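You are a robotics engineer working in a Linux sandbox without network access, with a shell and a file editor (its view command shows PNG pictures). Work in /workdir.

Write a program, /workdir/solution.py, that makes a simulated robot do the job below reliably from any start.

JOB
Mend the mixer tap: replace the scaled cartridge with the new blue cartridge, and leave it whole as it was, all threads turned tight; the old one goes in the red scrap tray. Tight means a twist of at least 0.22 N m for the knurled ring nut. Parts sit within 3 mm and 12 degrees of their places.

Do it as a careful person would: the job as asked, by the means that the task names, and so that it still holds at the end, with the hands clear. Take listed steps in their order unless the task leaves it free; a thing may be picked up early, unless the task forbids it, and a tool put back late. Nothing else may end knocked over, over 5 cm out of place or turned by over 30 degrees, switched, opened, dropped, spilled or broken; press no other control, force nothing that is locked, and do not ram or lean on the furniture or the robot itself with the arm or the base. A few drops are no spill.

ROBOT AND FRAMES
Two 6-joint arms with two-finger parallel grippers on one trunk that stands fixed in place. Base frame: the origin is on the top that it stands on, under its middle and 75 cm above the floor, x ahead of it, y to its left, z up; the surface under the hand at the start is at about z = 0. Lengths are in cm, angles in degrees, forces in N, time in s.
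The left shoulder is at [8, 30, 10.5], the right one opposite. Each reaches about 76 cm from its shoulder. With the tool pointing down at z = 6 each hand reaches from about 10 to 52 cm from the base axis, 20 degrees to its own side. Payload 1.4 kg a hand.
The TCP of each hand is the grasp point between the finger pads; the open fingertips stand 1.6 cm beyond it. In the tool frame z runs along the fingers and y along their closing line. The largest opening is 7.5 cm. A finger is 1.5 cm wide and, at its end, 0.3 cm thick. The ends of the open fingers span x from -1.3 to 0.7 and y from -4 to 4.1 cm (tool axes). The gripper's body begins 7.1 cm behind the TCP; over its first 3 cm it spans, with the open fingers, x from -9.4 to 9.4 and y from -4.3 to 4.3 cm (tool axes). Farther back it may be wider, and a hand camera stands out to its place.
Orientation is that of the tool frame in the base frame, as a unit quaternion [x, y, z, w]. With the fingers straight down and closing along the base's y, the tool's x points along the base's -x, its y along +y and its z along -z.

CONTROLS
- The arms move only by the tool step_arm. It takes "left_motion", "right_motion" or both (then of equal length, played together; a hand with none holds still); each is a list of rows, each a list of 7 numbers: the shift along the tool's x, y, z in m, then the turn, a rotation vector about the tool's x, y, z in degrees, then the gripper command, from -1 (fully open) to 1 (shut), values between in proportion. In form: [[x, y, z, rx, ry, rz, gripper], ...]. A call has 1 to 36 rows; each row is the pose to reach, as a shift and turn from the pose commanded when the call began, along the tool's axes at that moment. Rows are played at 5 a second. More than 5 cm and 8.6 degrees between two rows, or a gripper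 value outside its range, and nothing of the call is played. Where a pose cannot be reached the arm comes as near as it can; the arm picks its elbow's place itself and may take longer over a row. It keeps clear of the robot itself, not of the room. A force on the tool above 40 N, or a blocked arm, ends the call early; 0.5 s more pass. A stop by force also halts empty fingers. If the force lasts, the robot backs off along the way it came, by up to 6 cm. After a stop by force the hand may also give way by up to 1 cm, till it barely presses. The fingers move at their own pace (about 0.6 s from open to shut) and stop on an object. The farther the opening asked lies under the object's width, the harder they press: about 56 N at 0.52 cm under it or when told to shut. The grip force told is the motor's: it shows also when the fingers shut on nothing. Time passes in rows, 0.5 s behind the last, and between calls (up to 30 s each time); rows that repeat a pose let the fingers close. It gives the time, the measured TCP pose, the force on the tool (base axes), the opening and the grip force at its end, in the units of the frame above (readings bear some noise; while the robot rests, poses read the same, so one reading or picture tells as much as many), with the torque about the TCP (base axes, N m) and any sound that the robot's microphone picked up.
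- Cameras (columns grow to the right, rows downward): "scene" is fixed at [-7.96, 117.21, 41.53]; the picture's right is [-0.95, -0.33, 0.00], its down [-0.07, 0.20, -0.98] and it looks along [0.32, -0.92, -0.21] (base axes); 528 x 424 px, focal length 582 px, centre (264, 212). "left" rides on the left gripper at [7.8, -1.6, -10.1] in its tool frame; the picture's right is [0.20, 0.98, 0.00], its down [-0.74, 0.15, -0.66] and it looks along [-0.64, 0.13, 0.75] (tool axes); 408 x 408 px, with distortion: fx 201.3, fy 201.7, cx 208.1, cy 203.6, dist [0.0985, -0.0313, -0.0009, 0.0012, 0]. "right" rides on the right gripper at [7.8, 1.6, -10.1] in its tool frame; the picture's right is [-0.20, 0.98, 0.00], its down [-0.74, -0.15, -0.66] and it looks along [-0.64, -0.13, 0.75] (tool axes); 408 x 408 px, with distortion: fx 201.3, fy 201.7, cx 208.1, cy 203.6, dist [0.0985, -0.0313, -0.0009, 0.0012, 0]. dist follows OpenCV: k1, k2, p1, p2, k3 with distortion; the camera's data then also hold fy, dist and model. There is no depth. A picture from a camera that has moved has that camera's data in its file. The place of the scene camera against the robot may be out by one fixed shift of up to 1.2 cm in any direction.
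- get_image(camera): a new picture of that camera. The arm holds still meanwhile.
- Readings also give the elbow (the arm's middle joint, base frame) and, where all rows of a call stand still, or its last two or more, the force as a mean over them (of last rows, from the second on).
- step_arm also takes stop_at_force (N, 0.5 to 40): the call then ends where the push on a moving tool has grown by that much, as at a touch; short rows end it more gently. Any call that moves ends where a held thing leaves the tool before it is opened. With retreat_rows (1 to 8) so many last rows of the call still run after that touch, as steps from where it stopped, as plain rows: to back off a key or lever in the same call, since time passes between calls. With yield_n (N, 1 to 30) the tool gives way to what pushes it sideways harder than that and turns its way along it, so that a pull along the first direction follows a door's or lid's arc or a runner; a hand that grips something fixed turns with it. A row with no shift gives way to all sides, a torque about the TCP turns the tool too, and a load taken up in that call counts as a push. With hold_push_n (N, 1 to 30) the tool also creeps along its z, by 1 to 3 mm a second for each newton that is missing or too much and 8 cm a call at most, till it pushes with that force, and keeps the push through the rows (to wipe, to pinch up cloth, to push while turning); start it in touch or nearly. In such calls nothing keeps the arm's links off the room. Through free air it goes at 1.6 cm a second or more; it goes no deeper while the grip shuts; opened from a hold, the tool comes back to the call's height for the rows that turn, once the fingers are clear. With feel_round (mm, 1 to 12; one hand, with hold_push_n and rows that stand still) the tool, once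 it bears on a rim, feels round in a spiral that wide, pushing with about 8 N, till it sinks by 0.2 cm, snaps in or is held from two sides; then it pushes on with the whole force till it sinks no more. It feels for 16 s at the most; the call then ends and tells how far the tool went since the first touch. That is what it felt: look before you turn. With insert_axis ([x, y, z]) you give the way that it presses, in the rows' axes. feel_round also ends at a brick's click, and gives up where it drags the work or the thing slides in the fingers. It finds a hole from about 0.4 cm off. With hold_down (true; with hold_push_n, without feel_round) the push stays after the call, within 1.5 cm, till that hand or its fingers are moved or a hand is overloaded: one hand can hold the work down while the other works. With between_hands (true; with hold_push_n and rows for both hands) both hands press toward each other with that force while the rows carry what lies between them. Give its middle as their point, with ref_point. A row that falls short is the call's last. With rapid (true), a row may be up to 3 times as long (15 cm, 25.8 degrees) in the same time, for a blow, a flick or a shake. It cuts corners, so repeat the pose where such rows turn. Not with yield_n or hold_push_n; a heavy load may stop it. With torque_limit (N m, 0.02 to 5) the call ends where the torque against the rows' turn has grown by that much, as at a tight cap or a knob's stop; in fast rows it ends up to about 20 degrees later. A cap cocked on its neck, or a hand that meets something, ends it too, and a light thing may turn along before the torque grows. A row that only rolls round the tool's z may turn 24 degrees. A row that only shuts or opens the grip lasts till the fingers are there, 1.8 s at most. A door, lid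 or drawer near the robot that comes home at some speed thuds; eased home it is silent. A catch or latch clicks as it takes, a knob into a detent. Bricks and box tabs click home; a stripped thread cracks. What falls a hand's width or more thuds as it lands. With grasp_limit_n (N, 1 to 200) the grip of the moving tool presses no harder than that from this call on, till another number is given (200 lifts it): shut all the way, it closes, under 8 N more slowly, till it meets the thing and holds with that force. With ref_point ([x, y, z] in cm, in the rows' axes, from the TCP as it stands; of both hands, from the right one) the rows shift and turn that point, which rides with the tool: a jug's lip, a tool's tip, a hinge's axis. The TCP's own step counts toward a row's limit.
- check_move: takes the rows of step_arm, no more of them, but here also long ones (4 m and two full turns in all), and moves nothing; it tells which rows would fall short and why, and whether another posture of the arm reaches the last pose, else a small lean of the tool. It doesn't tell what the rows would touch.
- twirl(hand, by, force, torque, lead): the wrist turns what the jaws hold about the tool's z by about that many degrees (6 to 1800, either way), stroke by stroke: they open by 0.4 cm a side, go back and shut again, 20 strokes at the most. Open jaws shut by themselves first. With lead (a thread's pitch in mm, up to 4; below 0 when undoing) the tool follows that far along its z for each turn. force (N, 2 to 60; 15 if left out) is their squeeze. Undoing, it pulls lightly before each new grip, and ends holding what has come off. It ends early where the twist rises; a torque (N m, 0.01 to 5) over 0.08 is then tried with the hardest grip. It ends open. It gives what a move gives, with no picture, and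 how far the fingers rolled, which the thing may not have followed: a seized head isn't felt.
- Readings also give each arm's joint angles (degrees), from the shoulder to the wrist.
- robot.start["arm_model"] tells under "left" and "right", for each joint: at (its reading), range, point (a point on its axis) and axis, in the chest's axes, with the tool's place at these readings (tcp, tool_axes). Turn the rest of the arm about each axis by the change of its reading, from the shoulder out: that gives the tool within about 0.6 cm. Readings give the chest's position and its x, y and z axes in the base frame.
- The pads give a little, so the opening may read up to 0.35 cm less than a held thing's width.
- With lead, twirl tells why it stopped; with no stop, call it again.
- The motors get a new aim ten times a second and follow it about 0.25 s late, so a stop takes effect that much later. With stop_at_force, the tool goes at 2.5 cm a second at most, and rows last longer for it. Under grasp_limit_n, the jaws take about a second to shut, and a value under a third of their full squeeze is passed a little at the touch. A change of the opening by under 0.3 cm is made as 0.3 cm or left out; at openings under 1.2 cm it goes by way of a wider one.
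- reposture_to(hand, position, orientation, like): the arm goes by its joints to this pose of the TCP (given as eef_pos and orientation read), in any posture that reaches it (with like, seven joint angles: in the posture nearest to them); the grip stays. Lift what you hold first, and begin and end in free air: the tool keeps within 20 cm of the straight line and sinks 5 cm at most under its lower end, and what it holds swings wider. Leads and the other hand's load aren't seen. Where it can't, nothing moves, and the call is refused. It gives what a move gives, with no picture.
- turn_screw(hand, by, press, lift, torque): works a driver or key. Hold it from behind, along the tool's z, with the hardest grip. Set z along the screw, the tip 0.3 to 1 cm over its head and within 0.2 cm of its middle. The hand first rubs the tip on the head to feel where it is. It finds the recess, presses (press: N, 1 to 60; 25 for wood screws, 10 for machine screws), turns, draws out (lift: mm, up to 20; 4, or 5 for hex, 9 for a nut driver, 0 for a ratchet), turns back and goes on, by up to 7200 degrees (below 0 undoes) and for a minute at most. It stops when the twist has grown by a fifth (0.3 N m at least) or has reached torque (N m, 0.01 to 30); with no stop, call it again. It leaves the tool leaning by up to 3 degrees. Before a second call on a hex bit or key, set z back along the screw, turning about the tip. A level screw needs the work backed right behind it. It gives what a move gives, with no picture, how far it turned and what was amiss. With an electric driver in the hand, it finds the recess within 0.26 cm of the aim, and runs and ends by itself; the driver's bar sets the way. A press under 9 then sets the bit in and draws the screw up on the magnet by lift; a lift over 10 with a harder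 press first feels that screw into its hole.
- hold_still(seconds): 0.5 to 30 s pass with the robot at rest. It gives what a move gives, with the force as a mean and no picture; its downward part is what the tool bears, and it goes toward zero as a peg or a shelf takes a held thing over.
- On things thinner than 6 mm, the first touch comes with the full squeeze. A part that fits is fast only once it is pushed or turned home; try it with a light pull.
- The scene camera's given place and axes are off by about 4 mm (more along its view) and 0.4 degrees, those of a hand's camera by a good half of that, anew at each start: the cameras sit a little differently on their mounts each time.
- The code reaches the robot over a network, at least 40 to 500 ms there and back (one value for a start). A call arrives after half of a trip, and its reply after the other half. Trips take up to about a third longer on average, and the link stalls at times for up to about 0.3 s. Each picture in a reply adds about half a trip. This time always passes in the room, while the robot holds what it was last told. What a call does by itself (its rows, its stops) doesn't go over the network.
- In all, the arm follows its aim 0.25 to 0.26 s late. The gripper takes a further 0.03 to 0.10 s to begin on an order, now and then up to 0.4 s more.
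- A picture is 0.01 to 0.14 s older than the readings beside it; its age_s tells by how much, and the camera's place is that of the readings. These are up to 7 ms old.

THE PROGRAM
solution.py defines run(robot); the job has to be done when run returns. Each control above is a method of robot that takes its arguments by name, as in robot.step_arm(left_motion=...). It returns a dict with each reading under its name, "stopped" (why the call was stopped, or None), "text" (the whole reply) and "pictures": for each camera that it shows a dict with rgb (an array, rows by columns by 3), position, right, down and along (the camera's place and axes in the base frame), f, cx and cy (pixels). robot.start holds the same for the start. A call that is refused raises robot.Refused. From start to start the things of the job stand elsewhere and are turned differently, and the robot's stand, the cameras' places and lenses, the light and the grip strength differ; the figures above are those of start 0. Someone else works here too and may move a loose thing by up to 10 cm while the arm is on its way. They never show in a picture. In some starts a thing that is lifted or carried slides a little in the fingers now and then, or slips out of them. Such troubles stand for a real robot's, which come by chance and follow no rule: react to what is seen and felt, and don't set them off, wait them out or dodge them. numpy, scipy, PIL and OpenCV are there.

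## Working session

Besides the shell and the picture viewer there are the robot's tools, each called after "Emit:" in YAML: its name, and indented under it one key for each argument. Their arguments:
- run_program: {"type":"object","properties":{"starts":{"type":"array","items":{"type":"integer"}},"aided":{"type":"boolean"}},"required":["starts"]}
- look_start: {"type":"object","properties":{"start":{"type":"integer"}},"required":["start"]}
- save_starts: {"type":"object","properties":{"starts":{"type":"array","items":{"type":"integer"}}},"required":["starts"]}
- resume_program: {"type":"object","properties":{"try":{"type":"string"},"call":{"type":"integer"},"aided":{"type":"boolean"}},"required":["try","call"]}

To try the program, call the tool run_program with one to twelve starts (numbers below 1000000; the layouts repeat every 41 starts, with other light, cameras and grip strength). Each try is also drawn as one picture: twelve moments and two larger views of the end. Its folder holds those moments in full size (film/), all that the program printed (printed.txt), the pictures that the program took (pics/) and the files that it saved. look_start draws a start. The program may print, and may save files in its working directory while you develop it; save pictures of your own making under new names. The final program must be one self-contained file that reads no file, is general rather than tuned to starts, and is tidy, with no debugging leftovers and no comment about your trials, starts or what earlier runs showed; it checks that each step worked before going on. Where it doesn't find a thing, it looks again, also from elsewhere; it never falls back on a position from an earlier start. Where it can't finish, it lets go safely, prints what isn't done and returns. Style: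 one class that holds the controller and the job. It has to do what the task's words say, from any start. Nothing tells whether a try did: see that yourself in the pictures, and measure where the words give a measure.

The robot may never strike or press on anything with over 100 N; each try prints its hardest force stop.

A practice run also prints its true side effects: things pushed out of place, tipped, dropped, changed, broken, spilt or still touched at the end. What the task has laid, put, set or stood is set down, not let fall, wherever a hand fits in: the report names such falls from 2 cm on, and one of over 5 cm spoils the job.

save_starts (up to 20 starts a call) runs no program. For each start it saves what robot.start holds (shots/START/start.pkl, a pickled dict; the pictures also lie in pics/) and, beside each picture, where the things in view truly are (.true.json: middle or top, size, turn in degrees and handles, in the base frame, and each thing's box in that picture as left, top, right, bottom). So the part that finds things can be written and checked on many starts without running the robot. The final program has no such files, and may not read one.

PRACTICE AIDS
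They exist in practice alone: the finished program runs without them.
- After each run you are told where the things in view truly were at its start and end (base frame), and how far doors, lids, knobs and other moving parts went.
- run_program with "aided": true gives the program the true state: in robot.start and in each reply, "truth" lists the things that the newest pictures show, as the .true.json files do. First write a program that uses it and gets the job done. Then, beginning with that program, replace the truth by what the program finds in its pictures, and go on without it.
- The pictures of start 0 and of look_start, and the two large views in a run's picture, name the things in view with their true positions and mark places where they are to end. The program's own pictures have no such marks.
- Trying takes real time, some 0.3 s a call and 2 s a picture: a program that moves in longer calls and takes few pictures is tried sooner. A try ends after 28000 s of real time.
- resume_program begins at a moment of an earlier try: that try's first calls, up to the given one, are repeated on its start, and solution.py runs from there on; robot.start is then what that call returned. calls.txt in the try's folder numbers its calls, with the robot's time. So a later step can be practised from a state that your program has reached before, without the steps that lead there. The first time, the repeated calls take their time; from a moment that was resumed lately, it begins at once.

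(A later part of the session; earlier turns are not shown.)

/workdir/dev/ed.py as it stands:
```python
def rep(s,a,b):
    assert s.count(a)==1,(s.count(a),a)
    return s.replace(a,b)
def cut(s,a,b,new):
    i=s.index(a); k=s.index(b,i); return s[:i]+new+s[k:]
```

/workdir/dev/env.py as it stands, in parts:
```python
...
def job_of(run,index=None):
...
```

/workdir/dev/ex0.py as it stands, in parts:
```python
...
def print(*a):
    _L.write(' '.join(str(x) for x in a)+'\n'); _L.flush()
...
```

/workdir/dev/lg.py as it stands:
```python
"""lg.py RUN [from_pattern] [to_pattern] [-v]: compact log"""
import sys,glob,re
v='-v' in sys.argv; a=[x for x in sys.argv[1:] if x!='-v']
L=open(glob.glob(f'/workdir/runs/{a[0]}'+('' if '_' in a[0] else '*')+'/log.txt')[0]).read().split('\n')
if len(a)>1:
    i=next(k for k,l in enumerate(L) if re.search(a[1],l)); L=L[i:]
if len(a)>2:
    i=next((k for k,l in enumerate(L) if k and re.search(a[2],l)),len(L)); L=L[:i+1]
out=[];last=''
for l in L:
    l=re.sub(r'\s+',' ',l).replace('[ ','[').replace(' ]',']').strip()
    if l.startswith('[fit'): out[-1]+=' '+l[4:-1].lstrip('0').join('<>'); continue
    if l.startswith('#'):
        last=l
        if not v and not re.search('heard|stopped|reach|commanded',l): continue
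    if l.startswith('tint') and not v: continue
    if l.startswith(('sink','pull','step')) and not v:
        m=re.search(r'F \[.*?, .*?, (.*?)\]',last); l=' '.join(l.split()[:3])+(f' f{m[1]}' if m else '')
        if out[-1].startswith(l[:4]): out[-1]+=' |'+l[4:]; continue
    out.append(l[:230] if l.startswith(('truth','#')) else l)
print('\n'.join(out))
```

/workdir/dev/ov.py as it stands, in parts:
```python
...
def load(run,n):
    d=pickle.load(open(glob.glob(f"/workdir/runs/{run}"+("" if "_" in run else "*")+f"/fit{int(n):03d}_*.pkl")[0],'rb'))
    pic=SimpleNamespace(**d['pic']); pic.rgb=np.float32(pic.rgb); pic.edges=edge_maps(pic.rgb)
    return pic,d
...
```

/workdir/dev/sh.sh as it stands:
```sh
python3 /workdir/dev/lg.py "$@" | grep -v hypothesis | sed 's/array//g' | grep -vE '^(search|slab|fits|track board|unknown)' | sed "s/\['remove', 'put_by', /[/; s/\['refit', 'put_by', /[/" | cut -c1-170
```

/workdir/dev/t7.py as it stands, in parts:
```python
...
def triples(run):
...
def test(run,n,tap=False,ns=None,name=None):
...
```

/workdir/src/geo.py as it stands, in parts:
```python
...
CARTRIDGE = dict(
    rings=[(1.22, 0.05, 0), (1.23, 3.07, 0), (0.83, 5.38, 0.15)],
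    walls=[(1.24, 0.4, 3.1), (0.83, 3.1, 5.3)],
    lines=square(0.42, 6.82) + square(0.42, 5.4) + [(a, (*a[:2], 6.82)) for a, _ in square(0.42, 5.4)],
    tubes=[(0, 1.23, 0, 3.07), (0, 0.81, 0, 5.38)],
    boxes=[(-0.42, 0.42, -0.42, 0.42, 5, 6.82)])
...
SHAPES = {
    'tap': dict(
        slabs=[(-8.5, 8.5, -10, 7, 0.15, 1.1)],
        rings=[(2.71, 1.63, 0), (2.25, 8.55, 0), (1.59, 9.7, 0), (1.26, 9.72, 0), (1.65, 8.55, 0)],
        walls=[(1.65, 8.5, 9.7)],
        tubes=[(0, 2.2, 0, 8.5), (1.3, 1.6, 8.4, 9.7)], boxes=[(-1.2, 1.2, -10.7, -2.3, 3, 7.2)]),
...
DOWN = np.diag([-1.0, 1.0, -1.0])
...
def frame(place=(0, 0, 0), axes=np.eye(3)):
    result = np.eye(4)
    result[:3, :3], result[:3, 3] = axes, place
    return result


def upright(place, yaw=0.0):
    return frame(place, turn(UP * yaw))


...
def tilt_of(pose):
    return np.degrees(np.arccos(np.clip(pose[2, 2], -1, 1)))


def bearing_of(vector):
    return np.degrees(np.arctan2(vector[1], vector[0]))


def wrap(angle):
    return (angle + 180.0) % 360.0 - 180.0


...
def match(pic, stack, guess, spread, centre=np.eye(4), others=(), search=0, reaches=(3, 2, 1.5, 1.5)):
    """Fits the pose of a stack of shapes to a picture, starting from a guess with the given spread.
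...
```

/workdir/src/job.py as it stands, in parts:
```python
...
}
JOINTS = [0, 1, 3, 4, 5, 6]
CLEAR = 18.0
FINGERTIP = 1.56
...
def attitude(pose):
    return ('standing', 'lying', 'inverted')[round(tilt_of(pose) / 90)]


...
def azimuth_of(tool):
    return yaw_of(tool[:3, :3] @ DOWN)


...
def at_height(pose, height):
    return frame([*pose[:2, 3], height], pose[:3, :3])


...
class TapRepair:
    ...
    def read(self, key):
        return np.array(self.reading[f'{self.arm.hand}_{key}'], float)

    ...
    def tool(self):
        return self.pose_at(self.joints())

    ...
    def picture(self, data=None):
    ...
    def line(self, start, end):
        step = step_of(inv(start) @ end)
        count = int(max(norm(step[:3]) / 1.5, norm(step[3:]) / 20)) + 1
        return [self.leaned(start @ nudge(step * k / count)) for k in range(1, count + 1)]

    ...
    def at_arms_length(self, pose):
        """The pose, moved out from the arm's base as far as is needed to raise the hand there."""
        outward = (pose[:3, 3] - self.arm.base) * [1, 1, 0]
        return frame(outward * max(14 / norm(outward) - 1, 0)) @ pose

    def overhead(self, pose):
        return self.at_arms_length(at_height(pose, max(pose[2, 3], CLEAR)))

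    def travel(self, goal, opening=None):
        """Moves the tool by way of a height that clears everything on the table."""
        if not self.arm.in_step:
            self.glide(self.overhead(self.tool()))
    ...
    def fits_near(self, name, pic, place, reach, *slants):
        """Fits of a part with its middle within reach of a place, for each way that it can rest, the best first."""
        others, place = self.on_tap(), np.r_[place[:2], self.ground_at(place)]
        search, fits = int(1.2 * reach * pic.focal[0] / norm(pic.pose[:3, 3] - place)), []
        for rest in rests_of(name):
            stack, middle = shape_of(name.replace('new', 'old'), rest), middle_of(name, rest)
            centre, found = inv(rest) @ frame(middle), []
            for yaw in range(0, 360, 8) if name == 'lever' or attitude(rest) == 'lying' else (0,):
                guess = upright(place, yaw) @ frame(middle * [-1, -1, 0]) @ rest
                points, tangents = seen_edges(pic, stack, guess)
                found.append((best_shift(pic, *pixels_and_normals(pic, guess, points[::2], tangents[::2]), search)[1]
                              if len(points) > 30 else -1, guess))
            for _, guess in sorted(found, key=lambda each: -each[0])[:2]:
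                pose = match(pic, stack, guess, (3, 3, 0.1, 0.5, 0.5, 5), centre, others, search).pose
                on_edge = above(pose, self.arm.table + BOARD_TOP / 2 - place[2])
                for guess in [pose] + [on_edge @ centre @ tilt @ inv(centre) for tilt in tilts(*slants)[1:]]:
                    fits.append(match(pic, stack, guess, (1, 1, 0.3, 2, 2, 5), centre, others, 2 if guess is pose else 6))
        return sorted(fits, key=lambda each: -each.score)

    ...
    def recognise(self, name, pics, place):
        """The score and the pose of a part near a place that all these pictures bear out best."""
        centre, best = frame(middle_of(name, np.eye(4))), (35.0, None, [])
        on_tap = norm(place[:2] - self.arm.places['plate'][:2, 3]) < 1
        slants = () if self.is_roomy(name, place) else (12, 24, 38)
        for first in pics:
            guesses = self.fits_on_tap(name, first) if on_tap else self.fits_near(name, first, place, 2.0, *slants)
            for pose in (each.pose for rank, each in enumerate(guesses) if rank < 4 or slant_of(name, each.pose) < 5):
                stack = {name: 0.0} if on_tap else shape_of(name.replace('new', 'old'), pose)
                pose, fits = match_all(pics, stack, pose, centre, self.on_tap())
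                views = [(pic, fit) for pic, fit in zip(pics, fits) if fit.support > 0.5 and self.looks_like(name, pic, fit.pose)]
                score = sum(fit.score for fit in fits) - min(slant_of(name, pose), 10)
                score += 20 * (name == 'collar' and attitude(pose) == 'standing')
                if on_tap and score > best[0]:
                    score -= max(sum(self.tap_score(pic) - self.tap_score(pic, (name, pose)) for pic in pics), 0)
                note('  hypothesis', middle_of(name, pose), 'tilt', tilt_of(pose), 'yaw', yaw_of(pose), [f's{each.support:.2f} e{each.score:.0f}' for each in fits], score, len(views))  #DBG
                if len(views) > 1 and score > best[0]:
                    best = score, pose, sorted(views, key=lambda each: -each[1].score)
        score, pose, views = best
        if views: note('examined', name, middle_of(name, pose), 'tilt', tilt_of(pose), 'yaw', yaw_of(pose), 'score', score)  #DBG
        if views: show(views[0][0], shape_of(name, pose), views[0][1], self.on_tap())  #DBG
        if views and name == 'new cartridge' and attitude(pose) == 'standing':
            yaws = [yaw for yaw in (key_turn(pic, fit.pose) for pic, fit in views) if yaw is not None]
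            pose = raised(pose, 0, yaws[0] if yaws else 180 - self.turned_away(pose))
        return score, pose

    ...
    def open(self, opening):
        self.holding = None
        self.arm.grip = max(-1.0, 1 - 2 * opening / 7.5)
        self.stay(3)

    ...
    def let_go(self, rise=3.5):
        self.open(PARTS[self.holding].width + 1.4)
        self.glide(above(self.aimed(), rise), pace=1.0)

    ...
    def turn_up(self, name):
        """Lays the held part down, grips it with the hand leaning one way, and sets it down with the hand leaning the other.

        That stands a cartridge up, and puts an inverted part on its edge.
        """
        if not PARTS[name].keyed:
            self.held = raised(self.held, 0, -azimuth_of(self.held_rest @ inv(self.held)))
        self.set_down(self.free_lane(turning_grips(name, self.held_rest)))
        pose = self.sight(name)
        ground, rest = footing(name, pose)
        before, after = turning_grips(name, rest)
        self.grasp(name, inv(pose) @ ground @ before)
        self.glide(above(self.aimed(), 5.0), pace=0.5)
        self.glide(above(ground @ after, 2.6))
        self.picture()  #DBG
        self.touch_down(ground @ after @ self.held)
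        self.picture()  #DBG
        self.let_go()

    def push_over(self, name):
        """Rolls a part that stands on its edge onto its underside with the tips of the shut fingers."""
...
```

```bash
cd /workdir && cat src/geo.py
```

```text
"""Replaces the cartridge of a mixer tap.

Lengths are in cm and angles in degrees. Poses are 4 x 4 frames. A part's frame has its origin in the
middle of its underside and z up along its axis; the spout, the lever's handle and the key lie toward -y.
"""
from contextlib import suppress
from types import SimpleNamespace

import cv2
import numpy as np
from scipy.optimize import least_squares
from scipy.spatial.transform import Rotation


def square(half, height):
    corners = [(-half, -half, height), (half, -half, height), (half, half, height), (-half, half, height)]
    return list(zip(corners, corners[1:] + corners[:1]))


# Edges that show in a picture: rings (radius, height, rounding), walls (radius, low, high), lines and slabs.
# Solids that hide what lies behind them: tubes (inner, outer, low, high) and boxes (x, y and z ranges).
CARTRIDGE = dict(
    rings=[(1.22, 0.05, 0), (1.23, 3.07, 0), (0.83, 5.38, 0.15)],
    walls=[(1.24, 0.4, 3.1), (0.83, 3.1, 5.3)],
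    lines=square(0.42, 6.82) + square(0.42, 5.4) + [(a, (*a[:2], 6.82)) for a, _ in square(0.42, 5.4)],
    tubes=[(0, 1.23, 0, 3.07), (0, 0.81, 0, 5.38)],
    boxes=[(-0.42, 0.42, -0.42, 0.42, 5, 6.82)])
KEY = [((-0.25, -1.6, 2.4), (0.25, -1.6, 2.4)), ((-0.25, -1.25, 2.95), (0.25, -1.25, 2.95))] + [
    edge for x in (-0.25, 0.25) for edge in (((x, -1.6, 2.4), (x, -1.6, 2.95)), ((x, -1.25, 2.95), (x, -1.6, 2.95)))]
SHAPES = {
    'tap': dict(
        slabs=[(-8.5, 8.5, -10, 7, 0.15, 1.1)],
        rings=[(2.71, 1.63, 0), (2.25, 8.55, 0), (1.59, 9.7, 0), (1.26, 9.72, 0), (1.65, 8.55, 0)],
        walls=[(1.65, 8.5, 9.7)],
        tubes=[(0, 2.2, 0, 8.5), (1.3, 1.6, 8.4, 9.7)], boxes=[(-1.2, 1.2, -10.7, -2.3, 3, 7.2)]),
    'old cartridge': CARTRIDGE,
    'new cartridge': dict(CARTRIDGE, lines=CARTRIDGE['lines'] + KEY,
                          boxes=CARTRIDGE['boxes'] + [(-0.24, 0.24, -1.6, 0, 2.4, 2.95)]),
    'nut': dict(
        rings=[(2.0, 0.1, 0), (1.99, 1.29, 0), (0.95, 1.38, 0)], walls=[(2.0, 0, 1.35)],
        tubes=[(1.65, 1.97, 0, 1.3), (0.97, 1.97, 1.0, 1.33)]),
    'dome': dict(
        rings=[(2.31, 0.0, 0), (2.32, 2.21, 0.58), (0.96, 2.3, 0)], walls=[(2.32, 0, 1.6)],
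        tubes=[(2.05, 2.29, 0, 1.6), (0.97, 2.1, 1.5, 2.0), (0.97, 1.7, 1.9, 2.18)]),
    'collar': dict(
        rings=[(1.32, 0.06, 0), (1.32, 0.9, 0), (0.9, 0.87, 0), (0.9, 0.1, 0)], walls=[(1.32, 0, 0.9)],
        tubes=[(0.93, 1.3, 0, 0.87)]),
    'lever': dict(
        rings=[(1.9, 0.1, 0), (1.6, 2.38, 0)], walls=[(1.9, 0, 1.6)],
        lines=[((x, -1.9, 2.2), (0.8 * x, -7.15, 1.9)) for x in (-1.0, 1.0)] + [((-0.5, -7.55, 1.9), (0.5, -7.55, 1.9))],
        tubes=[(0, 1.88, 0, 1.6), (0, 1.59, 0, 2.38)], boxes=[(-0.75, 0.75, -7.5, 0, 1.7, 1.9)]),
    'plate': dict(slabs=[(-8.5, 8.5, -8.5, 8.5, 0.15, 1.1)]),
    'board': dict(slabs=[(-11, 11, -12, 12, 0.1, 1.1)]),
    'tray': dict(lines=square(7.5, 2.2)),
    'fingers': dict(lines=[
        ((x0, side * (3.75 + y0), z0), (x1, side * (3.75 + y1), z1)) for side in (-1, 1)
        for x0, y0, z0, x1, y1, z1 in ((0.47, 0.03, 1.56, -0.77, -0.03, 1.34), (-0.77, -0.03, 1.34, -5.36, 0.26, -3.6),
                                       (0.56, 0.32, 1.26, 0.54, 0.77, -1.2), (0.54, 0.77, -1.2, 0.53, 1.79, -3.59))]),
}
# The dome's wall mirrors what it stands on: its lower edge fades, and the rim of its shoulder shows instead.
SHAPES['standing dome'] = dict(SHAPES['dome'], rings=[(2.3, 1.8, 0), (2.3, 2.21, 0.58), (0.93, 2.3, 0)], walls=[])
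SHAPES['inverted dome'] = dict(rings=[(2.3, 0, 0), (2.1, 0, 0), (0.96, 2.2, 0)], tubes=[(2.13, 2.28, 0, 1.6)])
SHAPES['inverted nut'] = dict(SHAPES['nut'], rings=SHAPES['nut']['rings'] + [(1.68, 0, 0), (0.95, 1.1, 0)])
SHAPES['inverted lever'] = dict(SHAPES['lever'], rings=[(1.9, 0, 0)], lines=square(0.45, 0) + [
    ((*a[:2], 1.65), (*b[:2], 1.65)) for a, b in SHAPES['lever']['lines']])
SHAPES['lying new cartridge'] = CARTRIDGE

# Flat things by their size and by their tint: ranges of log(red / blue) and log(red / green).
SLABS = {'plate': ((17, 17), (-0.7, -0.18), (-0.45, -0.12)),
         'board': ((22, 24), (0.28, 0.75), (0.06, 0.35)),
         'tray': ((15, 15), (0.6, 3.0), (0.55, 3.0))}

DOWN = np.diag([-1.0, 1.0, -1.0])
UP = np.array([0.0, 0.0, 1.0])


def turn(vector):
    """Rotation matrix of a rotation vector."""
    return cv2.Rodrigues(np.radians(np.asarray(vector, float)))[0]


def frame(place=(0, 0, 0), axes=np.eye(3)):
    result = np.eye(4)
    result[:3, :3], result[:3, 3] = axes, place
    return result


def upright(place, yaw=0.0):
    return frame(place, turn(UP * yaw))


def raised(pose, height, yaw=0.0):
    """The pose moved along and turned about its own z."""
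    return pose @ upright(UP * height, yaw)


def nudge(step):
    """Frame of a shift and a rotation vector."""
    return frame(step[:3], turn(step[3:]))


def step_of(move):
    return np.r_[move[:3, 3], Rotation.from_matrix(move[:3, :3]).as_rotvec(degrees=True)]


def inv(pose):
    return frame(-pose[:3, :3].T @ pose[:3, 3], pose[:3, :3].T)


def carry(pose, points):
    return np.asarray(points, float) @ pose[:3, :3].T + pose[:3, 3]


def yaw_of(pose):
    return np.degrees(np.arctan2(pose[1, 0] - pose[0, 1], pose[0, 0] + pose[1, 1]))


def tilt_of(pose):
    return np.degrees(np.arccos(np.clip(pose[2, 2], -1, 1)))


def bearing_of(vector):
    return np.degrees(np.arctan2(vector[1], vector[0]))


def wrap(angle):
    return (angle + 180.0) % 360.0 - 180.0


def norm(vector):
    return float(np.linalg.norm(vector))


def forward(model, joints):
    """The tool's pose at these joint angles, and its Jacobian."""
    axes, shift, lines = np.eye(3), np.zeros(3), []
    for axis, point, angle in zip(model.axis, model.point, joints - model.at):
        at = axes @ point + shift
        lines.append((axes @ axis, at))
        axes = axes @ turn(axis * angle)
        shift = at - axes @ point
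    pose = frame(shift, axes) @ model.tool
    spins, points = np.moveaxis(np.array(lines), 1, 0)
    return pose, np.vstack([np.cross(spins, pose[:3, 3] - points).T, spins.T])


def solve(model, pose):
    """Joint angles that give this pose of the tool, or None."""
    joints = model.at.copy()
    bearing = bearing_of(pose[:3, 3] - model.point[0])
    joints[0] += bearing * model.axis[0, 2]
    joints[5] += wrap(yaw_of(pose[:3, :3] @ DOWN) - bearing) * model.axis[5, 2]
    for _ in range(25):
        now, jacobian = forward(model, joints)
        error = np.r_[pose[:3, 3] - now[:3, 3], cv2.Rodrigues(pose[:3, :3] @ now[:3, :3].T)[0].ravel()]
        if np.abs(error).max() < 3e-4:
            return joints
        change = np.degrees(np.linalg.solve(jacobian.T @ jacobian + 1e-6 * np.eye(6), jacobian.T @ error))
        joints += change * min(1.0, 25 / np.abs(change).max())
    return None


def project(pic, points):
    """Pixels of points that are given in the base frame."""
    local = carry(inv(pic.pose), points)
    depth = np.maximum(local[..., 2], 0.5)
    x, y = local[..., 0] / depth, local[..., 1] / depth
    spread = np.minimum(x * x + y * y, 2.2)
    k1, k2, p1, p2, k3 = pic.dist
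    gain = 1 + spread * (k1 + spread * (k2 + spread * k3))
    return np.stack([x * gain + 2 * p1 * x * y + p2 * (spread + 2 * x * x),
                     y * gain + 2 * p2 * x * y + p1 * (spread + 2 * y * y)], -1) * pic.focal + pic.centre


def sample(image, pixels):
    grid = np.float32(pixels if pixels.ndim == 3 else pixels[:, None])
    values = cv2.remap(image, grid, None, cv2.INTER_LINEAR, borderMode=cv2.BORDER_REPLICATE)
    return values if pixels.ndim == 3 else values[:, 0]


def tint(pic, points):
    """Log of red over blue and of red over green at these points; the gripper's body gives the grey."""
    grey = pic.rgb[-63:-8, 130:290].mean((0, 1))
    colour = np.log((sample(cv2.GaussianBlur(pic.rgb, (0, 0), 1.0), project(pic, points)) + 2) / (grey + 2))
    return colour[..., 0] - colour[..., 2], colour[..., 0] - colour[..., 1]


def outline(shape, eye):
    """Points on a shape's edges as they are seen from eye, and the tangents there."""
    found = []
    bearing, distance = np.arctan2(eye[1], eye[0]), np.hypot(eye[0], eye[1])
    for radius, height, rounding in shape.get('rings', ()):
        theta = np.linspace(0, 2 * np.pi, int(16 + 18 * radius), endpoint=False)
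        radial = np.c_[np.cos(theta), np.sin(theta), 0 * theta]
        points, keep = radial * (radius - rounding) + UP * (height - rounding), theta >= 0
        if rounding:
            across, above = ((eye - points) * radial).sum(1), eye[2] - points[:, 2]
            slope = np.arctan2(above, across) - np.arccos(np.minimum(rounding / np.hypot(above, across), 1))
            points = points + rounding * (radial * np.cos(slope)[:, None] + UP * np.sin(slope)[:, None])
            keep = slope > 0
        found.append((points[keep], np.cross(UP, radial)[keep]))
    for radius, low, high in shape.get('walls', ()):
        heights = np.arange(low + 0.15, high - 0.1, 0.2)[:, None]
        for side in (-1, 1) if distance > radius else ():
            theta = bearing + side * np.arccos(radius / distance)
            found.append((radius * np.array([np.cos(theta), np.sin(theta), 0]) + UP * heights, UP + 0 * heights))
    lines = list(shape.get('lines', ()))
    for x0, x1, y0, y1, low, high in shape.get('slabs', ()):
        corners = np.array([[x0, y0], [x1, y0], [x1, y1], [x0, y1]])
        for a, b in zip(corners, np.roll(corners, -1, 0)):
            height = low if (eye[:2] - a) @ [b[1] - a[1], a[0] - b[0]] > 0 else high
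            lines.append(((*a, height), (*b, height)))
    for a, b in np.array(lines, float):
        length = norm(b - a)
        share = np.linspace(0, 1, int(min(length / 0.2, 8 + 2 * length)) + 3)[1:-1, None]
        found.append((a + share * (b - a), (b - a) / length + 0 * share))
    return [np.concatenate(column) for column in zip(*found)]


def inside(shape, points, margin):
    """Which points lie in the shape's solids, grown by margin."""
    x, y, z = np.moveaxis(points, -1, 0)
    radius, hit = np.hypot(x, y), np.zeros(x.shape, bool)
    for inner, outer, low, high in shape.get('tubes', ()):
        hit |= ((radius > inner - margin) | (inner == 0)) & (radius < outer + margin) & (z > low - margin) & (z < high + margin)
    for x0, x1, y0, y1, low, high in shape.get('boxes', ()):
        hit |= (x > x0 - margin) & (x < x1 + margin) & (y > y0 - margin) & (y < y1 + margin) & (z > low - margin) & (z < high + margin)
    return hit


def in_gripper(points, opening, margin):
    """Which points, given in the tool's frame, lie in a finger or in the gripper's body, grown by margin."""
    x, y, z = np.moveaxis(points, -1, 0)
    back, out = 1.56 - z, np.abs(y) - opening / 2
    finger = ((back > -margin) & (out > -margin) & (out < 0.3 + margin + 0.2 * back + 0.25 * np.maximum(back - 2.7, 0))
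              & (x < 0.55 + margin) & (x > -0.6 - margin - 0.95 * np.minimum(back, 6)))
    return finger & (back < 9) | (z < -5.5) & (x < 1.2) & (x > -9.4) & (np.abs(y) < 8)


def visible(pic, points, own=(), others=()):
    """Which points are in the picture and hidden neither by the gripper nor by a (name, pose) pair."""
    toward = pic.pose[:3, 3] - points
    distance = np.linalg.norm(toward, axis=1)[:, None]
    toward = toward / distance
    pixels = project(pic, points)
    clear = (pixels > 4).all(1) & (pixels < np.array(pic.rgb.shape[1::-1]) - 5).all(1)
    near = pic.pose[:3, 3] - np.minimum(np.arange(6, 17, 0.25), distance)[..., None] * toward[:, None]
    clear &= ~in_gripper(carry(inv(pic.tool), near), pic.opening, 0.12).any(1)
    if own or others:
        rays = points[:, None] + np.r_[np.arange(0.1, 3, 0.1), np.arange(3, 22, 0.35)][:, None] * toward[:, None]
        for group, margin in ((own, -0.03), (others, 0.15)):
            for name, pose in group:
                clear &= ~inside(SHAPES[name], carry(inv(pose), rays), margin).any(1)
    return clear


def seen_edges(pic, stack, pose, others=()):
    """Visible edge points and their tangents, in the pose's frame, of shapes stacked as {name: height}."""
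    own = [(name, raised(pose, height)) for name, height in stack.items()]
    found = []
    for (name, at), height in zip(own, stack.values()):
        points, tangents = outline(SHAPES[name], carry(inv(at), pic.pose[:3, 3]))
        keep = visible(pic, carry(at, points), own, others) | (name == 'fingers')
        found.append((points[keep] + UP * height, tangents[keep]))
    return [np.concatenate(column) for column in zip(*found)]


def pixels_and_normals(pic, pose, points, tangents):
    pixels = project(pic, carry(pose, points))
    along = project(pic, carry(pose, points + 0.01 * tangents)) - pixels
    return pixels, along @ [[0, 1], [-1, 0]] / (np.linalg.norm(along, axis=1)[:, None] + 1e-9)


def nearest_edges(pic, pixels, normals, reach):
    """How far along each normal the likeliest edge lies, and how clear it is, from 0 to 1."""
    offsets = np.arange(-2 * np.ceil(reach) - 4, 2 * np.ceil(reach) + 5) / 2
    across, along = pixels[:, None] + offsets[:, None] * normals[:, None], (normals @ [[0, 1], [-1, 0]])[:, None]
    colour = sum(sample(pic.rgb, across + k * along) for k in (-1.2, 0, 1.2)) / 3
    slope = np.linalg.norm(colour[:, 3:] - colour[:, :-3], axis=2)
    before, peak, after = slope[:, :-2], slope[:, 1:-1], slope[:, 2:]
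    offsets = (offsets[4:-1] + offsets[1:-4]) / 2
    strength = peak / (3 * np.sqrt((colour[:, 4:-1] + colour[:, 1:-4]).mean(2) / 2 + 8))
    clarity = np.where((peak >= before) & (peak > after), strength ** 2 / (strength ** 2 + 0.25), 0)
    best = np.arange(len(pixels)), (clarity * np.sqrt(strength) * np.exp(-0.5 * (offsets / (0.6 * reach)) ** 2)).argmax(1)
    refined = offsets + np.clip(0.25 * (before - after) / np.minimum(before - 2 * peak + after, -1e-4), -0.5, 0.5)
    return refined[best], clarity[best]


def edge_maps(rgb):
    """How clear an edge each pixel has across each of eight directions."""
    tone = cv2.GaussianBlur(np.sqrt(rgb + 8), (0, 0), 0.8)
    dx, dy = cv2.Sobel(tone, -1, 1, 0) / 8, cv2.Sobel(tone, -1, 0, 1) / 8
    xx, xy, yy = (dx * dx).sum(2), (dx * dy).sum(2), (dy * dy).sum(2)
    maps = []
    for theta in np.arange(8) * np.pi / 8:
        power = np.float32(xx * np.cos(theta) ** 2 + xy * np.sin(2 * theta) + yy * np.sin(theta) ** 2)
        clarity = power ** 2 / (xx + yy + 0.12) ** 2
        maps.append(clarity - 0.7 * cv2.blur(clarity, (9, 9)))
    return np.array(maps)


def best_shift(pic, pixels, normals, reach):
    """The shift of an outline, up to reach pixels, that lays it best on the picture's edges, and its score."""
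    steps = np.arange(-reach, reach + 1)
    kinds = np.round(np.arctan2(normals[:, 1], normals[:, 0]) * 8 / np.pi).astype(int) % 8
    columns, rows = (np.clip(np.round(pixels[:, k, None]).astype(int) + steps, 0, pic.rgb.shape[1 - k] - 1) for k in (0, 1))
    scores = pic.edges[kinds[:, None, None], rows[:, :, None], columns[:, None, :]].mean(0)
    scores *= 1 - 0.1 * (steps[:, None] ** 2 + steps ** 2) / (reach + 1) ** 2
    row, column = np.unravel_index(scores.argmax(), scores.shape)
    return np.array([steps[column], steps[row]]), float(scores.max())


def match(pic, stack, guess, spread, centre=np.eye(4), others=(), search=0, reaches=(3, 2, 1.5, 1.5)):
    """Fits the pose of a stack of shapes to a picture, starting from a guess with the given spread.

    The spread holds for shifts along and turns about the axes of centre, a frame within the stack.
    Gives the pose, the share of its edges that the picture bears out, by how many edge points the picture
    speaks for it rather than against it (the weakest direction counts most), and the fit's information matrix.
    """
    prior = np.diag(np.asarray(spread, float) ** -2)
    state, pose = np.zeros(6), guess
    for stage, reach in enumerate((1.5,) * bool(search) + tuple(reaches)):
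        points, tangents = seen_edges(pic, stack, pose, others)
        if len(points) < 12:
            return SimpleNamespace(pose=guess, support=0.0, score=0.0,
                                   count=0,  #DBG
                                   information=prior)
        pixels, normals = pixels_and_normals(pic, pose, points, tangents)
        if search and not stage:
            gaps, clarity = normals @ best_shift(pic, pixels, normals, search)[0], np.ones(len(points))
        else:
            gaps, clarity = nearest_edges(pic, pixels, normals, reach)
        moved = [project(pic, carry(pose @ centre @ nudge(step) @ inv(centre), points)) for step in 0.01 * np.eye(6)]
        slopes = np.array([((there - pixels) * normals).sum(1) for there in moved]).T / 0.01
        noise, change = max(0.3, reach / 5), np.zeros(6)
        for softness in (8, 4, 2, 1.5, 1.5, 1.5):
            weights = clarity / (1 + ((gaps - slopes @ change) / (noise * softness)) ** 2) ** 2 / (6 * noise ** 2)
            if search and not stage:
                weights = clarity
            information = slopes.T * weights @ slopes + prior
            change = np.linalg.solve(information, slopes.T * weights @ gaps - prior @ state)
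        state += change
        pose = guess @ centre @ nudge(state) @ inv(centre)
    gaps = gaps - slopes @ change
    evidence = np.linalg.eigvalsh(normals.T * (clarity * np.exp(-0.5 * gaps ** 2) - 0.4) @ normals)
    return SimpleNamespace(pose=pose, support=float(np.mean((np.abs(gaps) < 0.75) & (clarity > 0.3))),
                           count=len(points),  #DBG
                           score=float(evidence @ [1.5, 0.5]), information=information)


def match_all(pics, stack, pose, centre, others):
    """Fits one pose to several pictures. Gives it, and the fit to each picture."""
    for _ in range(3):
        fits = [match(pic, stack, pose, (0.3, 0.3, 0.3, 2, 2, 2), centre, others, 4) for pic in pics]
        good = [fit for fit in fits if fit.support > 0.45]
        if len(good) < 2:
            break
        weights = [np.linalg.inv(np.linalg.inv(fit.information) + np.diag([0.08] * 3 + [0.5] * 3) ** 2) for fit in good]
        pulls = [weight @ step_of(inv(pose @ centre) @ fit.pose @ centre) for weight, fit in zip(weights, good)]
        pose = pose @ centre @ nudge(np.linalg.solve(sum(weights), sum(pulls))) @ inv(centre)
    return pose, fits


def find_slab(pic, name, others=()):
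    """Looks for a flat thing by its tint and size. Gives its middle as a pose, and a score up to 1."""
    size, warm_range, red_range = SLABS[name]
    cell = 0.75
    grid = np.stack(np.meshgrid(np.arange(0, 60, cell), np.arange(-55, 72, cell), [1.1], indexing='ij'), -1)[:, :, 0]
    warm, red = tint(pic, grid)
    like = (warm > warm_range[0]) & (warm < warm_range[1]) & (red > red_range[0]) & (red < red_range[1])
    known = visible(pic, grid.reshape(-1, 3), others=others).reshape(like.shape)
    votes = np.float32(np.where(like, 1, -1) * known)
    offsets = np.stack(np.meshgrid(*[np.arange(-26, 27) * cell] * 2, indexing='ij'), -1)
    best = (-1.0, None)
    for yaw in range(-180, 0, 3):
        beyond = (np.abs(offsets @ turn(UP * yaw)[:2, :2]) - np.array(size) / 2).max(-1)
        inner, band = beyond < 0, (beyond >= 0) & (beyond < 2)
        scores = cv2.filter2D(votes, -1, np.float32(inner / inner.sum() - band / band.sum()), borderType=cv2.BORDER_CONSTANT) / 2
        if scores.max() > best[0]:
            best = float(scores.max()), upright(grid.reshape(-1, 3)[scores.argmax()] * [1, 1, 0], yaw)
    return best[1], best[0]


def odd_spots(pic, height, others, contrast):
    """Places at this height where the picture stands out from its wider surroundings, the clearest first."""
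    tone = np.uint8(np.sqrt(cv2.GaussianBlur(pic.rgb, (0, 0), 1.0) + 8) * 15)
    oddness = cv2.GaussianBlur(np.linalg.norm(np.float32(tone) - cv2.medianBlur(tone, 45), axis=2), (0, 0), 3.0)
    grid = np.stack(np.meshgrid(np.arange(-6.0, 48), np.arange(-44.0, 76), [height]), -1).reshape(-1, 3)
    grid = grid[np.linalg.norm(grid - pic.pose[:3, 3], axis=1) < 46]
    grid = grid[visible(pic, grid, others=others)]
    values, spots = sample(oddness, project(pic, grid)) if len(grid) else np.zeros(0), []
    for index in np.argsort(-values)[:(values > contrast).sum()]:
        if all(norm(grid[index] - spot) > 3.2 for spot in spots):
            spots.append(grid[index])
    return spots


def key_turn(pic, pose):
    """By how much the new cartridge is turned from this pose, going by its pale key. None if the key does not show."""
    key = np.array([(x, y, z) for x in (-0.16, 0, 0.16) for y, z in ((-1.6, 2.55), (-1.6, 2.8), (-1.45, 2.95))])
    yaws = np.arange(-180, 180, 2)
    points = np.concatenate([carry(raised(pose, 0, yaw), key) for yaw in yaws])
    shown = visible(pic, points, [('old cartridge', pose)]).reshape(len(yaws), -1)
    paleness = np.log(sample(pic.rgb, project(pic, points)).min(1) + 8).reshape(shown.shape)
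    contrast = paleness - np.maximum(np.roll(paleness, 12, 0), np.roll(paleness, -12, 0))
    scores = (contrast * shown).mean(1)
    return yaws[scores.argmax()] if scores.max() > 0.28 else None
```

```bash
cd /workdir && cp src/job.py dev/job_v6.py && cp src/geo.py dev/geo_v6.py && cat dev/env.py dev/t7.py && ls runs | tail -20 && bash dev/sh.sh 025_start57 | tail -70
```

```text
import sys,glob,pickle
sys.path.insert(0,'/workdir/dev')
from ov import *
import ov
src=open('/workdir/src/geo.py').read()+open('/workdir/src/job.py').read()
G={}
exec(compile(src,'all','exec'),G)
G.update(note=lambda *a:None,show=lambda *a:None,trace=lambda *a:None)
globals().update({k:v for k,v in G.items() if not k.startswith('__')})
np.set_printoptions(suppress=True,precision=2,linewidth=220)
def job_of(run,index=None):
    f=open(glob.glob(f'/workdir/runs/{run}'+('' if '_' in run else '*')+'/allstates.pkl')[0],'rb'); last=None
    while True:
        try: c,raw=pickle.load(f)
        except EOFError: break
        last=raw
        if index is not None and c>=index: break
    st,_,reading=pickle.loads(last)
    job=TapRepair.__new__(TapRepair); vars(job).update(st); job.reading=reading
    return job
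import geo; geo.SHAPES=SHAPES
class Refused(Exception): pass
"""t7.py RUN:n ... : recognise on stored triples (first picture number n); n@tap uses the tap's place"""
from env import *
import time
NAMES={'mixer lever':'lever','red collar ring':'collar','dome cover':'dome','knurled ring nut':'nut','scaled cartridge':'old cartridge','blue cartridge':'new cartridge'}
H=[]
G['note']=lambda *a: H.append(a) if 'hypothesis' in a[0] else None
def triples(run):
    fs=sorted(glob.glob(f'/workdir/runs/{run}/fit*.pkl')); out=[]; cur=[]
    for f in fs:
        if f.endswith(('sea.pkl','boa.pkl','tra.pkl')): continue
        d=pickle.load(open(f,'rb'))
        if d['fit'] and d['fit']['support']==-1:
            cur.append(int(f.split('fit')[-1][:3]))
            if len(cur)==3: out.append(cur[0]); cur=[]
    return out
def test(run,n,tap=False,ns=None,name=None):
    L=[load(run,k) for k in (ns or (n,n+1,n+2))]; d=L[0][1]; job=job_of(run,d['call']-1); name=name or list(d['stack'])[0]
    place=job.arm.places['plate'][:3,3] if tap else d['fit']['pose'][:3,3]
    if not job.can_work_at(place): return
    t=[t for t in d['truth'] if NAMES.get(t['name'])==name and norm(place[:2]-t['centre'][:2])<4.5]
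    H.clear(); t0=time.time(); p=job.recognise(name,[l[0] for l in L],place)[1]
    top=sorted(H,key=lambda h:-h[-2]); o=next((h for h in top if abs(h[3]-top[0][3])>45),None)
    print(run[-2:],n,name,'TRUE t%d'%t[0]['tilt'] if t else 'false','->',None if p is None else 't%.0f'%tilt_of(p),'| best %.0f v%d t%.0f'%(top[0][-2],top[0][-1],top[0][3]),'other %.0f t%.0f'%(o[-2],o[3]) if o else '','%.0fs'%(time.time()-t0),flush=True)
    return L,p
if __name__=='__main__':
    for run in sys.argv[1:]:
        seen=set()
        for n in triples(run):
            d=load(run,n)[1]; key=(list(d['stack'])[0],*np.round(d['fit']['pose'][:2,3]/3), tuple(t['tilt']//30 for t in d['truth'] if NAMES.get(t['name'])==list(d['stack'])[0]))
            if key in seen: continue
            seen.add(key); test(run,n)
023_start49
023_start5
023_start50
023_start51
023_start52
023_start53
024_start52
024_start54
024_start55
024_start56
024_start57
024_start58
025_start52
025_start57
025_start59
025_start60
025_start82
025_start83
025_start84
025_start85
mount right [7.32 1.69 -9.86] 0.95
mount left [8.15 -1.71 -10.55] 0.99
===== 0 look_round [] call 0 cpu 0.78
truth mixer.tap [20.3, -3.7, 4.9] y-72 t0; blue.cart [36.2, 15.4, 4.5] y-100 t0; colla.ring [21.9, -3.2, 11.2] y-72 t0; dome.cove [21.9, -3.2, 9.6] y-72 t0; mixer.leve [1
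calib [0.02 0.21 0.19 0.99 1.84 -0.66 22.14 -3.05 0.01 -69.56] [0.16 0.46] 0.73 <3>
calib [-0.01 0.2 0.04 1.19 0.57 -3.99 21.64 -3.24 0.05 -72.95] [0.88 1.54] 0.71 <4>
calib [0.01 -0.03 -0.29 1.81 1.31 -1.6 21.71 -2.87 0.3 -70.61] [1.49 6.2] 0.79 <5>
calib [0.01 -0.07 -0.05 1.67 1.34 -1.52 21.71 -2.85 0.21 -70.44] [1.67 6.16] 0.76 <6>
calib [0.02 0.1 -0.52 2.05 1.49 -0.67 21.72 -2.78 0.33 -69.56] [1.67 5.69] 0.81 <7>
calib [0.02 0.15 -0.63 2.06 1.54 -0.46 21.73 -2.82 0.36 -69.4] [1.91 5.16] 0.71 <8>
calib [0.01 0.25 -0.77 2.1 1.28 -2. 21.67 -2.89 0.37 -70.92] [1.92 5.21] 0.72
examined new cartridge [36. 15.86 4.68] tilt 0.58 yaw -11.76 score 136.74 <14>
===== 1 remove ['lever'] call 31 cpu 45.14
GRASP lever [-0.13 -0.22 1.87 4.71 -8.16 59.87]
track plate [-0.03 0.05 -0.07 0.22 0.17 0.06] support 0.74 323 <15>
track plate [0.11 0.02 0.06 0.31 0.16 0.18] support 0.68 310 <16>
#39 t121.7 n11 l [21.52 -2.86 16.64] err [0.16 -0.11 0.38] [-0.9 -0.3 -0.1] F [-3.0, 6.4, -4.4] T [-0.03, 0.02, -0.05] w 3.67 49.20 ['heard: pop']
truth mixer.leve [19.4, -4.2, 16.6] y-72 t1; scale.cart [21.7, -3.3, 10.1] y-72 t0
held lever [0.04 0. -0.02 0.38 0.36 -0.73] support 0.81 107 <17>
track plate [-0.07 -0.13 -0.04 0.22 0.06 -0.29] support 0.69 278 <18>
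DROP lever [26.86, 5.35, 19.12]
TROUBLE the lever slipped out of the fingers ['free_spot', 'view', 'travel', 'play', 'lose_hold']
truth blue.cart [38.4, 17.9, 4.5] y-130 t0; mixer.leve [35.2, 9.6, 2.4] y40 t113
examined lever [34.6 10.29 1.67] tilt 153.78 yaw -161.60 score 35.84 <52> <53> <54> <55>
examined lever [35. 10.17 2.77] tilt 109.79 yaw -166.83 score 53.02 <59>
clearest 3.49 [36.23 7.69 0.41] -63.52 [-0.1 0. 2.9 0. 0. 0.]
sink 4.20 4.28 f-1.0 | 3.90 3.82 f1.0 | 3.60 3.53 f1.5 | 3.30 3.27 f1.5 | 3.00 3.02 f0.1 | 2.70 2.86 f1.0 | 2.40 2.30 f0.6 | 2.10 2.23 f1.7 | 1.80 1.81 f0.9 | 1.50 1.63 f
clearest 2.49 [32.38 24.38 1.47] -57.00 [-0.1 0.13 2.67 -0.12 0.19 0.03]
truth mixer.leve [31.3, 26.4, 6.0] y125 t90
held lever [-0.17 -0.02 0.08 0.74 -13.36 4.04] support 0.49 77 <60>
sink 1.20 1.34 f0.7 | 0.90 0.90 f-0.9 | 0.60 0.47 f0.0 | 0.30 0.26 f1.7 | 0.00 0.04 f2.0 | -0.30 -0.06 f7.9
truth mixer.leve [30.5, 27.6, 2.6] y-52 t90
TROUBLE the lever was not found ['find_part']
TROUBLE the lever was not found ['find_part']
END call 335 cpu 1068.45
```

```bash
cd /workdir && bash dev/sh.sh 025_start59 | tail -24; echo; bash dev/sh.sh 025_start84 | grep -E 'examined|TROUBLE|DROP|=====|truth' | tail -40; echo;  bash dev/sh.sh 025_start83 | grep -E 'examined|TROUBLE|DROP|=====|truth' | tail -24
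```

```text
spot dome [29.08 24.57 3.51] -135.59 tilt 179.90 moved [0.22 0.21 -0.04] support 0.57 143 <55>
sink 0.34 0.46 f1.6 | 0.04 0.08 f1.8 | -0.26 -0.20 f2.2
truth dome.cove [27.2, 25.0, 3.8] y121 t178
held dome [0.18 0.01 0.16 0.09 0.84 -0.03] support 0.67 131 <56>
clearest 15.47 [26.55 25.64 1.17] -72.00 [0.51 0. 2.65 0. 36. 0.]
truth dome.cove [24.7, 26.2, 4.6] y64 t178
held dome [-0. 0.01 -0.02 0.02 0.61 0.01] support 0.69 131 <57>
sink 1.20 1.29 f1.9 | 0.90 0.91 f2.5 | 0.60 0.62 f2.3 | 0.30 0.38 f4.1 | -0.00 0.24 f14.0
truth dome.cove [24.7, 26.0, 2.2] y63 t180
spot dome [26.48 25.47 3.65] 173.88 tilt 179.92 moved [-0.03 -0.07 -0.05] support 0.57 143 <58>
GRASP dome [0.51 0. -0.4 -171.18 0.02 -55.51]
spot dome [26.29 25.52 3.56] -53.98 tilt 179.96 moved [-0.19 0.04 -0.09] support 0.51 143 <59>
spot dome [26.35 25.38 3.64] -36.97 tilt 179.92 moved [0.06 -0.14 0.08] support 0.69 143 <60>
sink 0.22 0.35 f1.5 | -0.08 0.09 f2.7 | -0.38 -0.27 f1.8
truth dome.cove [25.1, 25.3, 6.1] y21 t92
sink 1.20 1.16 f1.5 | 0.90 0.97 f1.3 | 0.60 0.52 f1.6 | 0.54 0.48 f0.4 | 0.24 0.24 f1.0 | -0.06 -0.02 f4.4 | -0.36 -0.07 f8.8
truth dome.cove [24.9, 25.0, 3.5] y20 t91
TROUBLE a place is out of reach ['find_part', 'likely_places', 'view', 'travel', 'leaned']
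TROUBLE a place is out of reach ['back_off', 'glide', 'line', 'leaned']
TROUBLE a place is out of reach ['back_off', 'glide', 'line', 'leaned']
TROUBLE a place is out of reach ['back_off', 'glide', 'line', 'leaned']
TROUBLE a place is out of reach ['back_off', 'glide', 'line', 'leaned']
END call 220 cpu 181.43


truth ring.nut [5.1, 50.5, 2.0] y45 t90
examined nut [5.3 50.9 2.29] tilt 91.66 yaw -37.71 score 70.03 <350>
examined nut [4.1 53.12 1.04] tilt 176.49 yaw -25.37 score 162.67 <355>
truth ring.nut [3.5, 53.0, 2.1] y8 t178
truth ring.nut [5.6, 50.6, 3.2] y53 t179
truth ring.nut [5.8, 50.4, 0.7] y53 t180
truth ring.nut [5.3, 50.3, 3.8] y46 t94
truth ring.nut [5.2, 50.7, 2.0] y46 t92
truth ring.nut [5.2, 50.7, 2.0] y46 t90
examined nut [5.47 51.01 2.26] tilt 91.62 yaw -37.28 score 72.41 <367>
TROUBLE the nut cannot be stood up ['remove', 'put_by']
truth ring.nut [2.9, 52.4, 0.7] y66 t180
examined nut [3.05 52.72 1.07] tilt 176.84 yaw 6.75 score 154.67 <372>
truth ring.nut [2.6, 52.5, 2.4] y67 t179
truth ring.nut [5.7, 50.5, 3.2] y96 t177
truth ring.nut [5.5, 50.6, 4.0] y50 t93
truth ring.nut [5.4, 50.7, 2.1] y48 t92
truth ring.nut [3.5, 52.4, 0.7] y100 t180
examined nut [3.67 52.71 1.08] tilt 176.87 yaw 8.81 score 160.51 <384>
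truth ring.nut [3.4, 52.8, 2.1] y100 t178
truth ring.nut [5.5, 50.7, 3.2] y145 t180
truth ring.nut [5.7, 50.5, 0.7] y145 t180
truth ring.nut [5.4, 50.5, 4.0] y-154 t93
truth ring.nut [5.3, 50.7, 2.0] y-142 t91
truth ring.nut [5.3, 50.6, 2.0] y-135 t90
examined nut [5.54 51.03 2.24] tilt 91.62 yaw -37.51 score 64.30 <396>
examined nut [3.85 53. 1.12] tilt 177.86 yaw 27.20 score 168.03 <401>
truth ring.nut [3.5, 53.1, 2.4] y136 t180
truth ring.nut [5.6, 50.6, 3.2] y-179 t179
truth ring.nut [5.4, 50.4, 4.0] y-139 t93
truth ring.nut [5.3, 50.7, 2.0] y-137 t91
truth ring.nut [5.4, 50.7, 2.0] y-135 t90
examined nut [5.59 51.07 2.32] tilt 92.08 yaw -38.45 score 56.96 <413>
examined nut [3.93 53.11 1.08] tilt 177.01 yaw 10.87 score 160.99 <418>
truth ring.nut [3.5, 53.4, 2.2] y173 t177
truth ring.nut [5.7, 50.7, 3.1] y-141 t179
truth ring.nut [5.8, 50.5, 0.7] y-141 t180
truth ring.nut [5.4, 50.6, 3.9] y-135 t93
truth ring.nut [5.2, 50.8, 2.1] y-134 t92
TROUBLE the nut cannot be stood up ['remove', 'put_by']

===== 0 look_round [] call 0 cpu 0.69
truth mixer.tap [34.0, 13.6, 4.9] y-105 t0; blue.cart [38.0, 39.3, 4.5] y-73 t0; colla.ring [35.6, 13.1, 11.2] y-105 t0; dome.cove [35.6, 13.1, 9.6] y-105 t0; mixer.leve 
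examined new cartridge [36.91 38.89 5.66] tilt 1.14 yaw 15.48 score 101.01 <14>
===== 1 remove ['lever'] call 27 cpu 46.54
truth mixer.leve [33.1, 13.7, 16.1] y-104 t1
DROP lever [36.57, 28.27, 18.22]
TROUBLE the lever slipped out of the fingers ['free_spot', 'view', 'travel', 'play', 'lose_hold']
truth blue.cart [38.0, 39.4, 4.5] y-73 t0; mixer.leve [31.6, 30.1, 1.8] y66 t170; scale.cart [35.4, 13.2, 10.1] y-105 t0; parts.boar [29.7, 43.1, 0.6] y-73 t0
examined lever [30.19 29.73 3.09] tilt 167.64 yaw -11.40 score 64.41 <23>
truth mixer.leve [30.0, 41.8, 6.0] y166 t169
truth mixer.leve [30.0, 40.9, 2.3] y167 t180
examined lever [28.77 40.57 3.47] tilt 178.34 yaw -1.70 score 106.64 <29>
truth mixer.leve [30.0, 41.0, 4.1] y167 t178
truth mixer.leve [24.0, 47.7, 5.3] y104 t177
truth mixer.leve [24.2, 47.5, 2.3] y104 t180
truth mixer.leve [24.8, 48.5, 5.1] y94 t91
truth mixer.leve [24.3, 48.7, 3.1] y25 t90
truth mixer.leve [24.2, 48.5, 2.6] y-166 t90
TROUBLE the lever was not found ['find_part']
TROUBLE the lever was not found ['find_part']
```

```bash
cd /workdir && cat > /tmp/e1.py <<'EOF'
import sys; sys.path.insert(0,'/workdir/dev')
from ed import *
s=open('/workdir/src/job.py').read()
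s=rep(s,"""    def overhead(self, pose):
        return self.at_arms_length(at_height(pose, max(pose[2, 3], CLEAR)))
""","""    def overhead(self, pose):
        \"\"\"The pose at a height that clears the table; a tool that leans far is stood up.\"\"\"
        if tilt_of(pose) < 135:
            pose = upright(pose[:3, 3], azimuth_of(pose)) @ frame(axes=DOWN)
        return self.at_arms_length(at_height(pose, max(pose[2, 3], CLEAR)))
""")
s=rep(s,"""        That stands a cartridge up, and puts an inverted part on its edge.
""","""        That stands a cartridge up; an inverted part comes onto its edge, and is then pushed over.
""")
s=rep(s,"""        self.picture()  #DBG
        self.let_go()

    def push_over""","""        self.picture()  #DBG
        self.let_go()
        if 'cartridge' not in name:
            self.push_over(name)

    def push_over""")
s=rep(s,"""                score += 20 * (name == 'collar' and attitude(pose) == 'standing')
""","""                score += FAINT.get(f'{attitude(pose)} {name}', 0)
""")
s=rep(s,"""JOINTS = [0, 1, 3, 4, 5, 6]
""","""# Parts that show few clear edges when they rest this way, and the allowance on their score.
FAINT = {'standing collar': 20, 'lying lever': 15}
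JOINTS = [0, 1, 3, 4, 5, 6]
""")
s=rep(s,"""            for _, guess in sorted(found, key=lambda each: -each[0])[:2]:
                pose = match(""","""            guesses = [guess for _, guess in sorted(found, key=lambda each: -each[0])[:2]]
            if attitude(rest) == 'lying' and name in ('nut', 'dome'):
                guesses.append(upright(place, 180) @ frame(-place) @ guesses[0])
            for guess in guesses:
                pose = match(""")
open('/workdir/src/job.py','w').write(s)
g=open('/workdir/src/geo.py').read()
g=rep(g,"SHAPES['lying new cartridge'] = CARTRIDGE\n","SHAPES['lying nut'], SHAPES['lying new cartridge'] = SHAPES['inverted nut'], CARTRIDGE\n")
open('/workdir/src/geo.py','w').write(g)
EOF
python3 /tmp/e1.py && cd dev && cat > /tmp/t.py <<'EOF'
import sys; sys.path.insert(0,'/workdir/dev')
from t7 import *
job=job_of('025_start59')
t=job.tool(); print(t[:3,3],tilt_of(t),azimuth_of(t))
o=job.overhead(t); print(len(job.line(t,o)))
run='025_start84'
for n in triples(run):
    d=load(run,n)[1]
    tr=[t for t in d['truth'] if 'nut' in t['name']]
    if list(d['stack'])[0]=='nut' and tr and 60<tr[0]['tilt']<120:
        r=test(run,n)
        if r and r[1] is not None: print('   axis',bearing_of(r[1][:3,2]), 'rel to base', wrap(bearing_of(r[1][:3,2])-bearing_of(r[1][:3,3]-job.arm.base)))
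EOF
OMP_NUM_THREADS=1 timeout 550 python3 /tmp/t.py
```

```text
[26.36 26.34  7.55] 127.53009300036388 -72.8093055190119
7
84 176 nut TRUE t90 -> t88 | best 116 v3 t88 other -22 t0 6s
   axis 135.8709055393877 rel to base 45.27590043971685
84 233 nut TRUE t90 -> t88 | best 112 v3 t88 other -18 t0 6s
   axis 134.66565449418636 rel to base 46.84638298977171
84 250 nut TRUE t90 -> t88 | best 109 v3 t88 other -22 t0 6s
   axis 136.29286542297268 rel to base 44.38843816964396
84 255 nut TRUE t90 -> t177 | best 157 v2 t177 other 81 t3 5s
   axis -177.17610603344832 rel to base 84.57342159401179
84 267 nut TRUE t90 -> t88 | best 102 v3 t88 other -27 t1 6s
   axis 135.7548007735861 rel to base 45.30556381401004
84 284 nut TRUE t90 -> t88 | best 108 v3 t88 other -27 t0 6s
   axis 135.5193917520343 rel to base 45.10687459233847
84 301 nut TRUE t90 -> t88 | best 104 v3 t88 other -17 t0 6s
   axis 135.47292601285497 rel to base 44.41448057369254
84 318 nut TRUE t90 -> t89 | best 111 v3 t89 other -25 t0 6s
   axis 135.41315413425758 rel to base 46.611216338530255
84 347 nut TRUE t90 -> t88 | best 114 v3 t88 other -24 t0 6s
   axis 135.31559812258294 rel to base 44.708798683714235
84 352 nut TRUE t90 -> t176 | best 163 v2 t176 other 72 t1 6s
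   axis 167.31844933890184 rel to base 72.69044082029089
84 364 nut TRUE t90 -> t88 | best 108 v3 t88 other -25 t1 6s
   axis 135.6252579862173 rel to base 45.47300155143262
84 393 nut TRUE t90 -> t88 | best 110 v3 t88 other -25 t0 6s
   axis 135.28947455886987 rel to base 45.374502689888516
84 398 nut TRUE t90 -> t178 | best 168 v2 t178 other 84 t3 6s
   axis -166.4010034826275 rel to base 98.29285254290039
84 410 nut TRUE t90 -> t88 | best 98 v3 t88 other -28 t0 6s
   axis 134.9882393158978 rel to base 45.190566841783436
84 415 nut TRUE t90 -> t177 | best 161 v2 t177 other 80 t3 6s
   axis -174.56946601889996 rel to base 90.3643221164499
```

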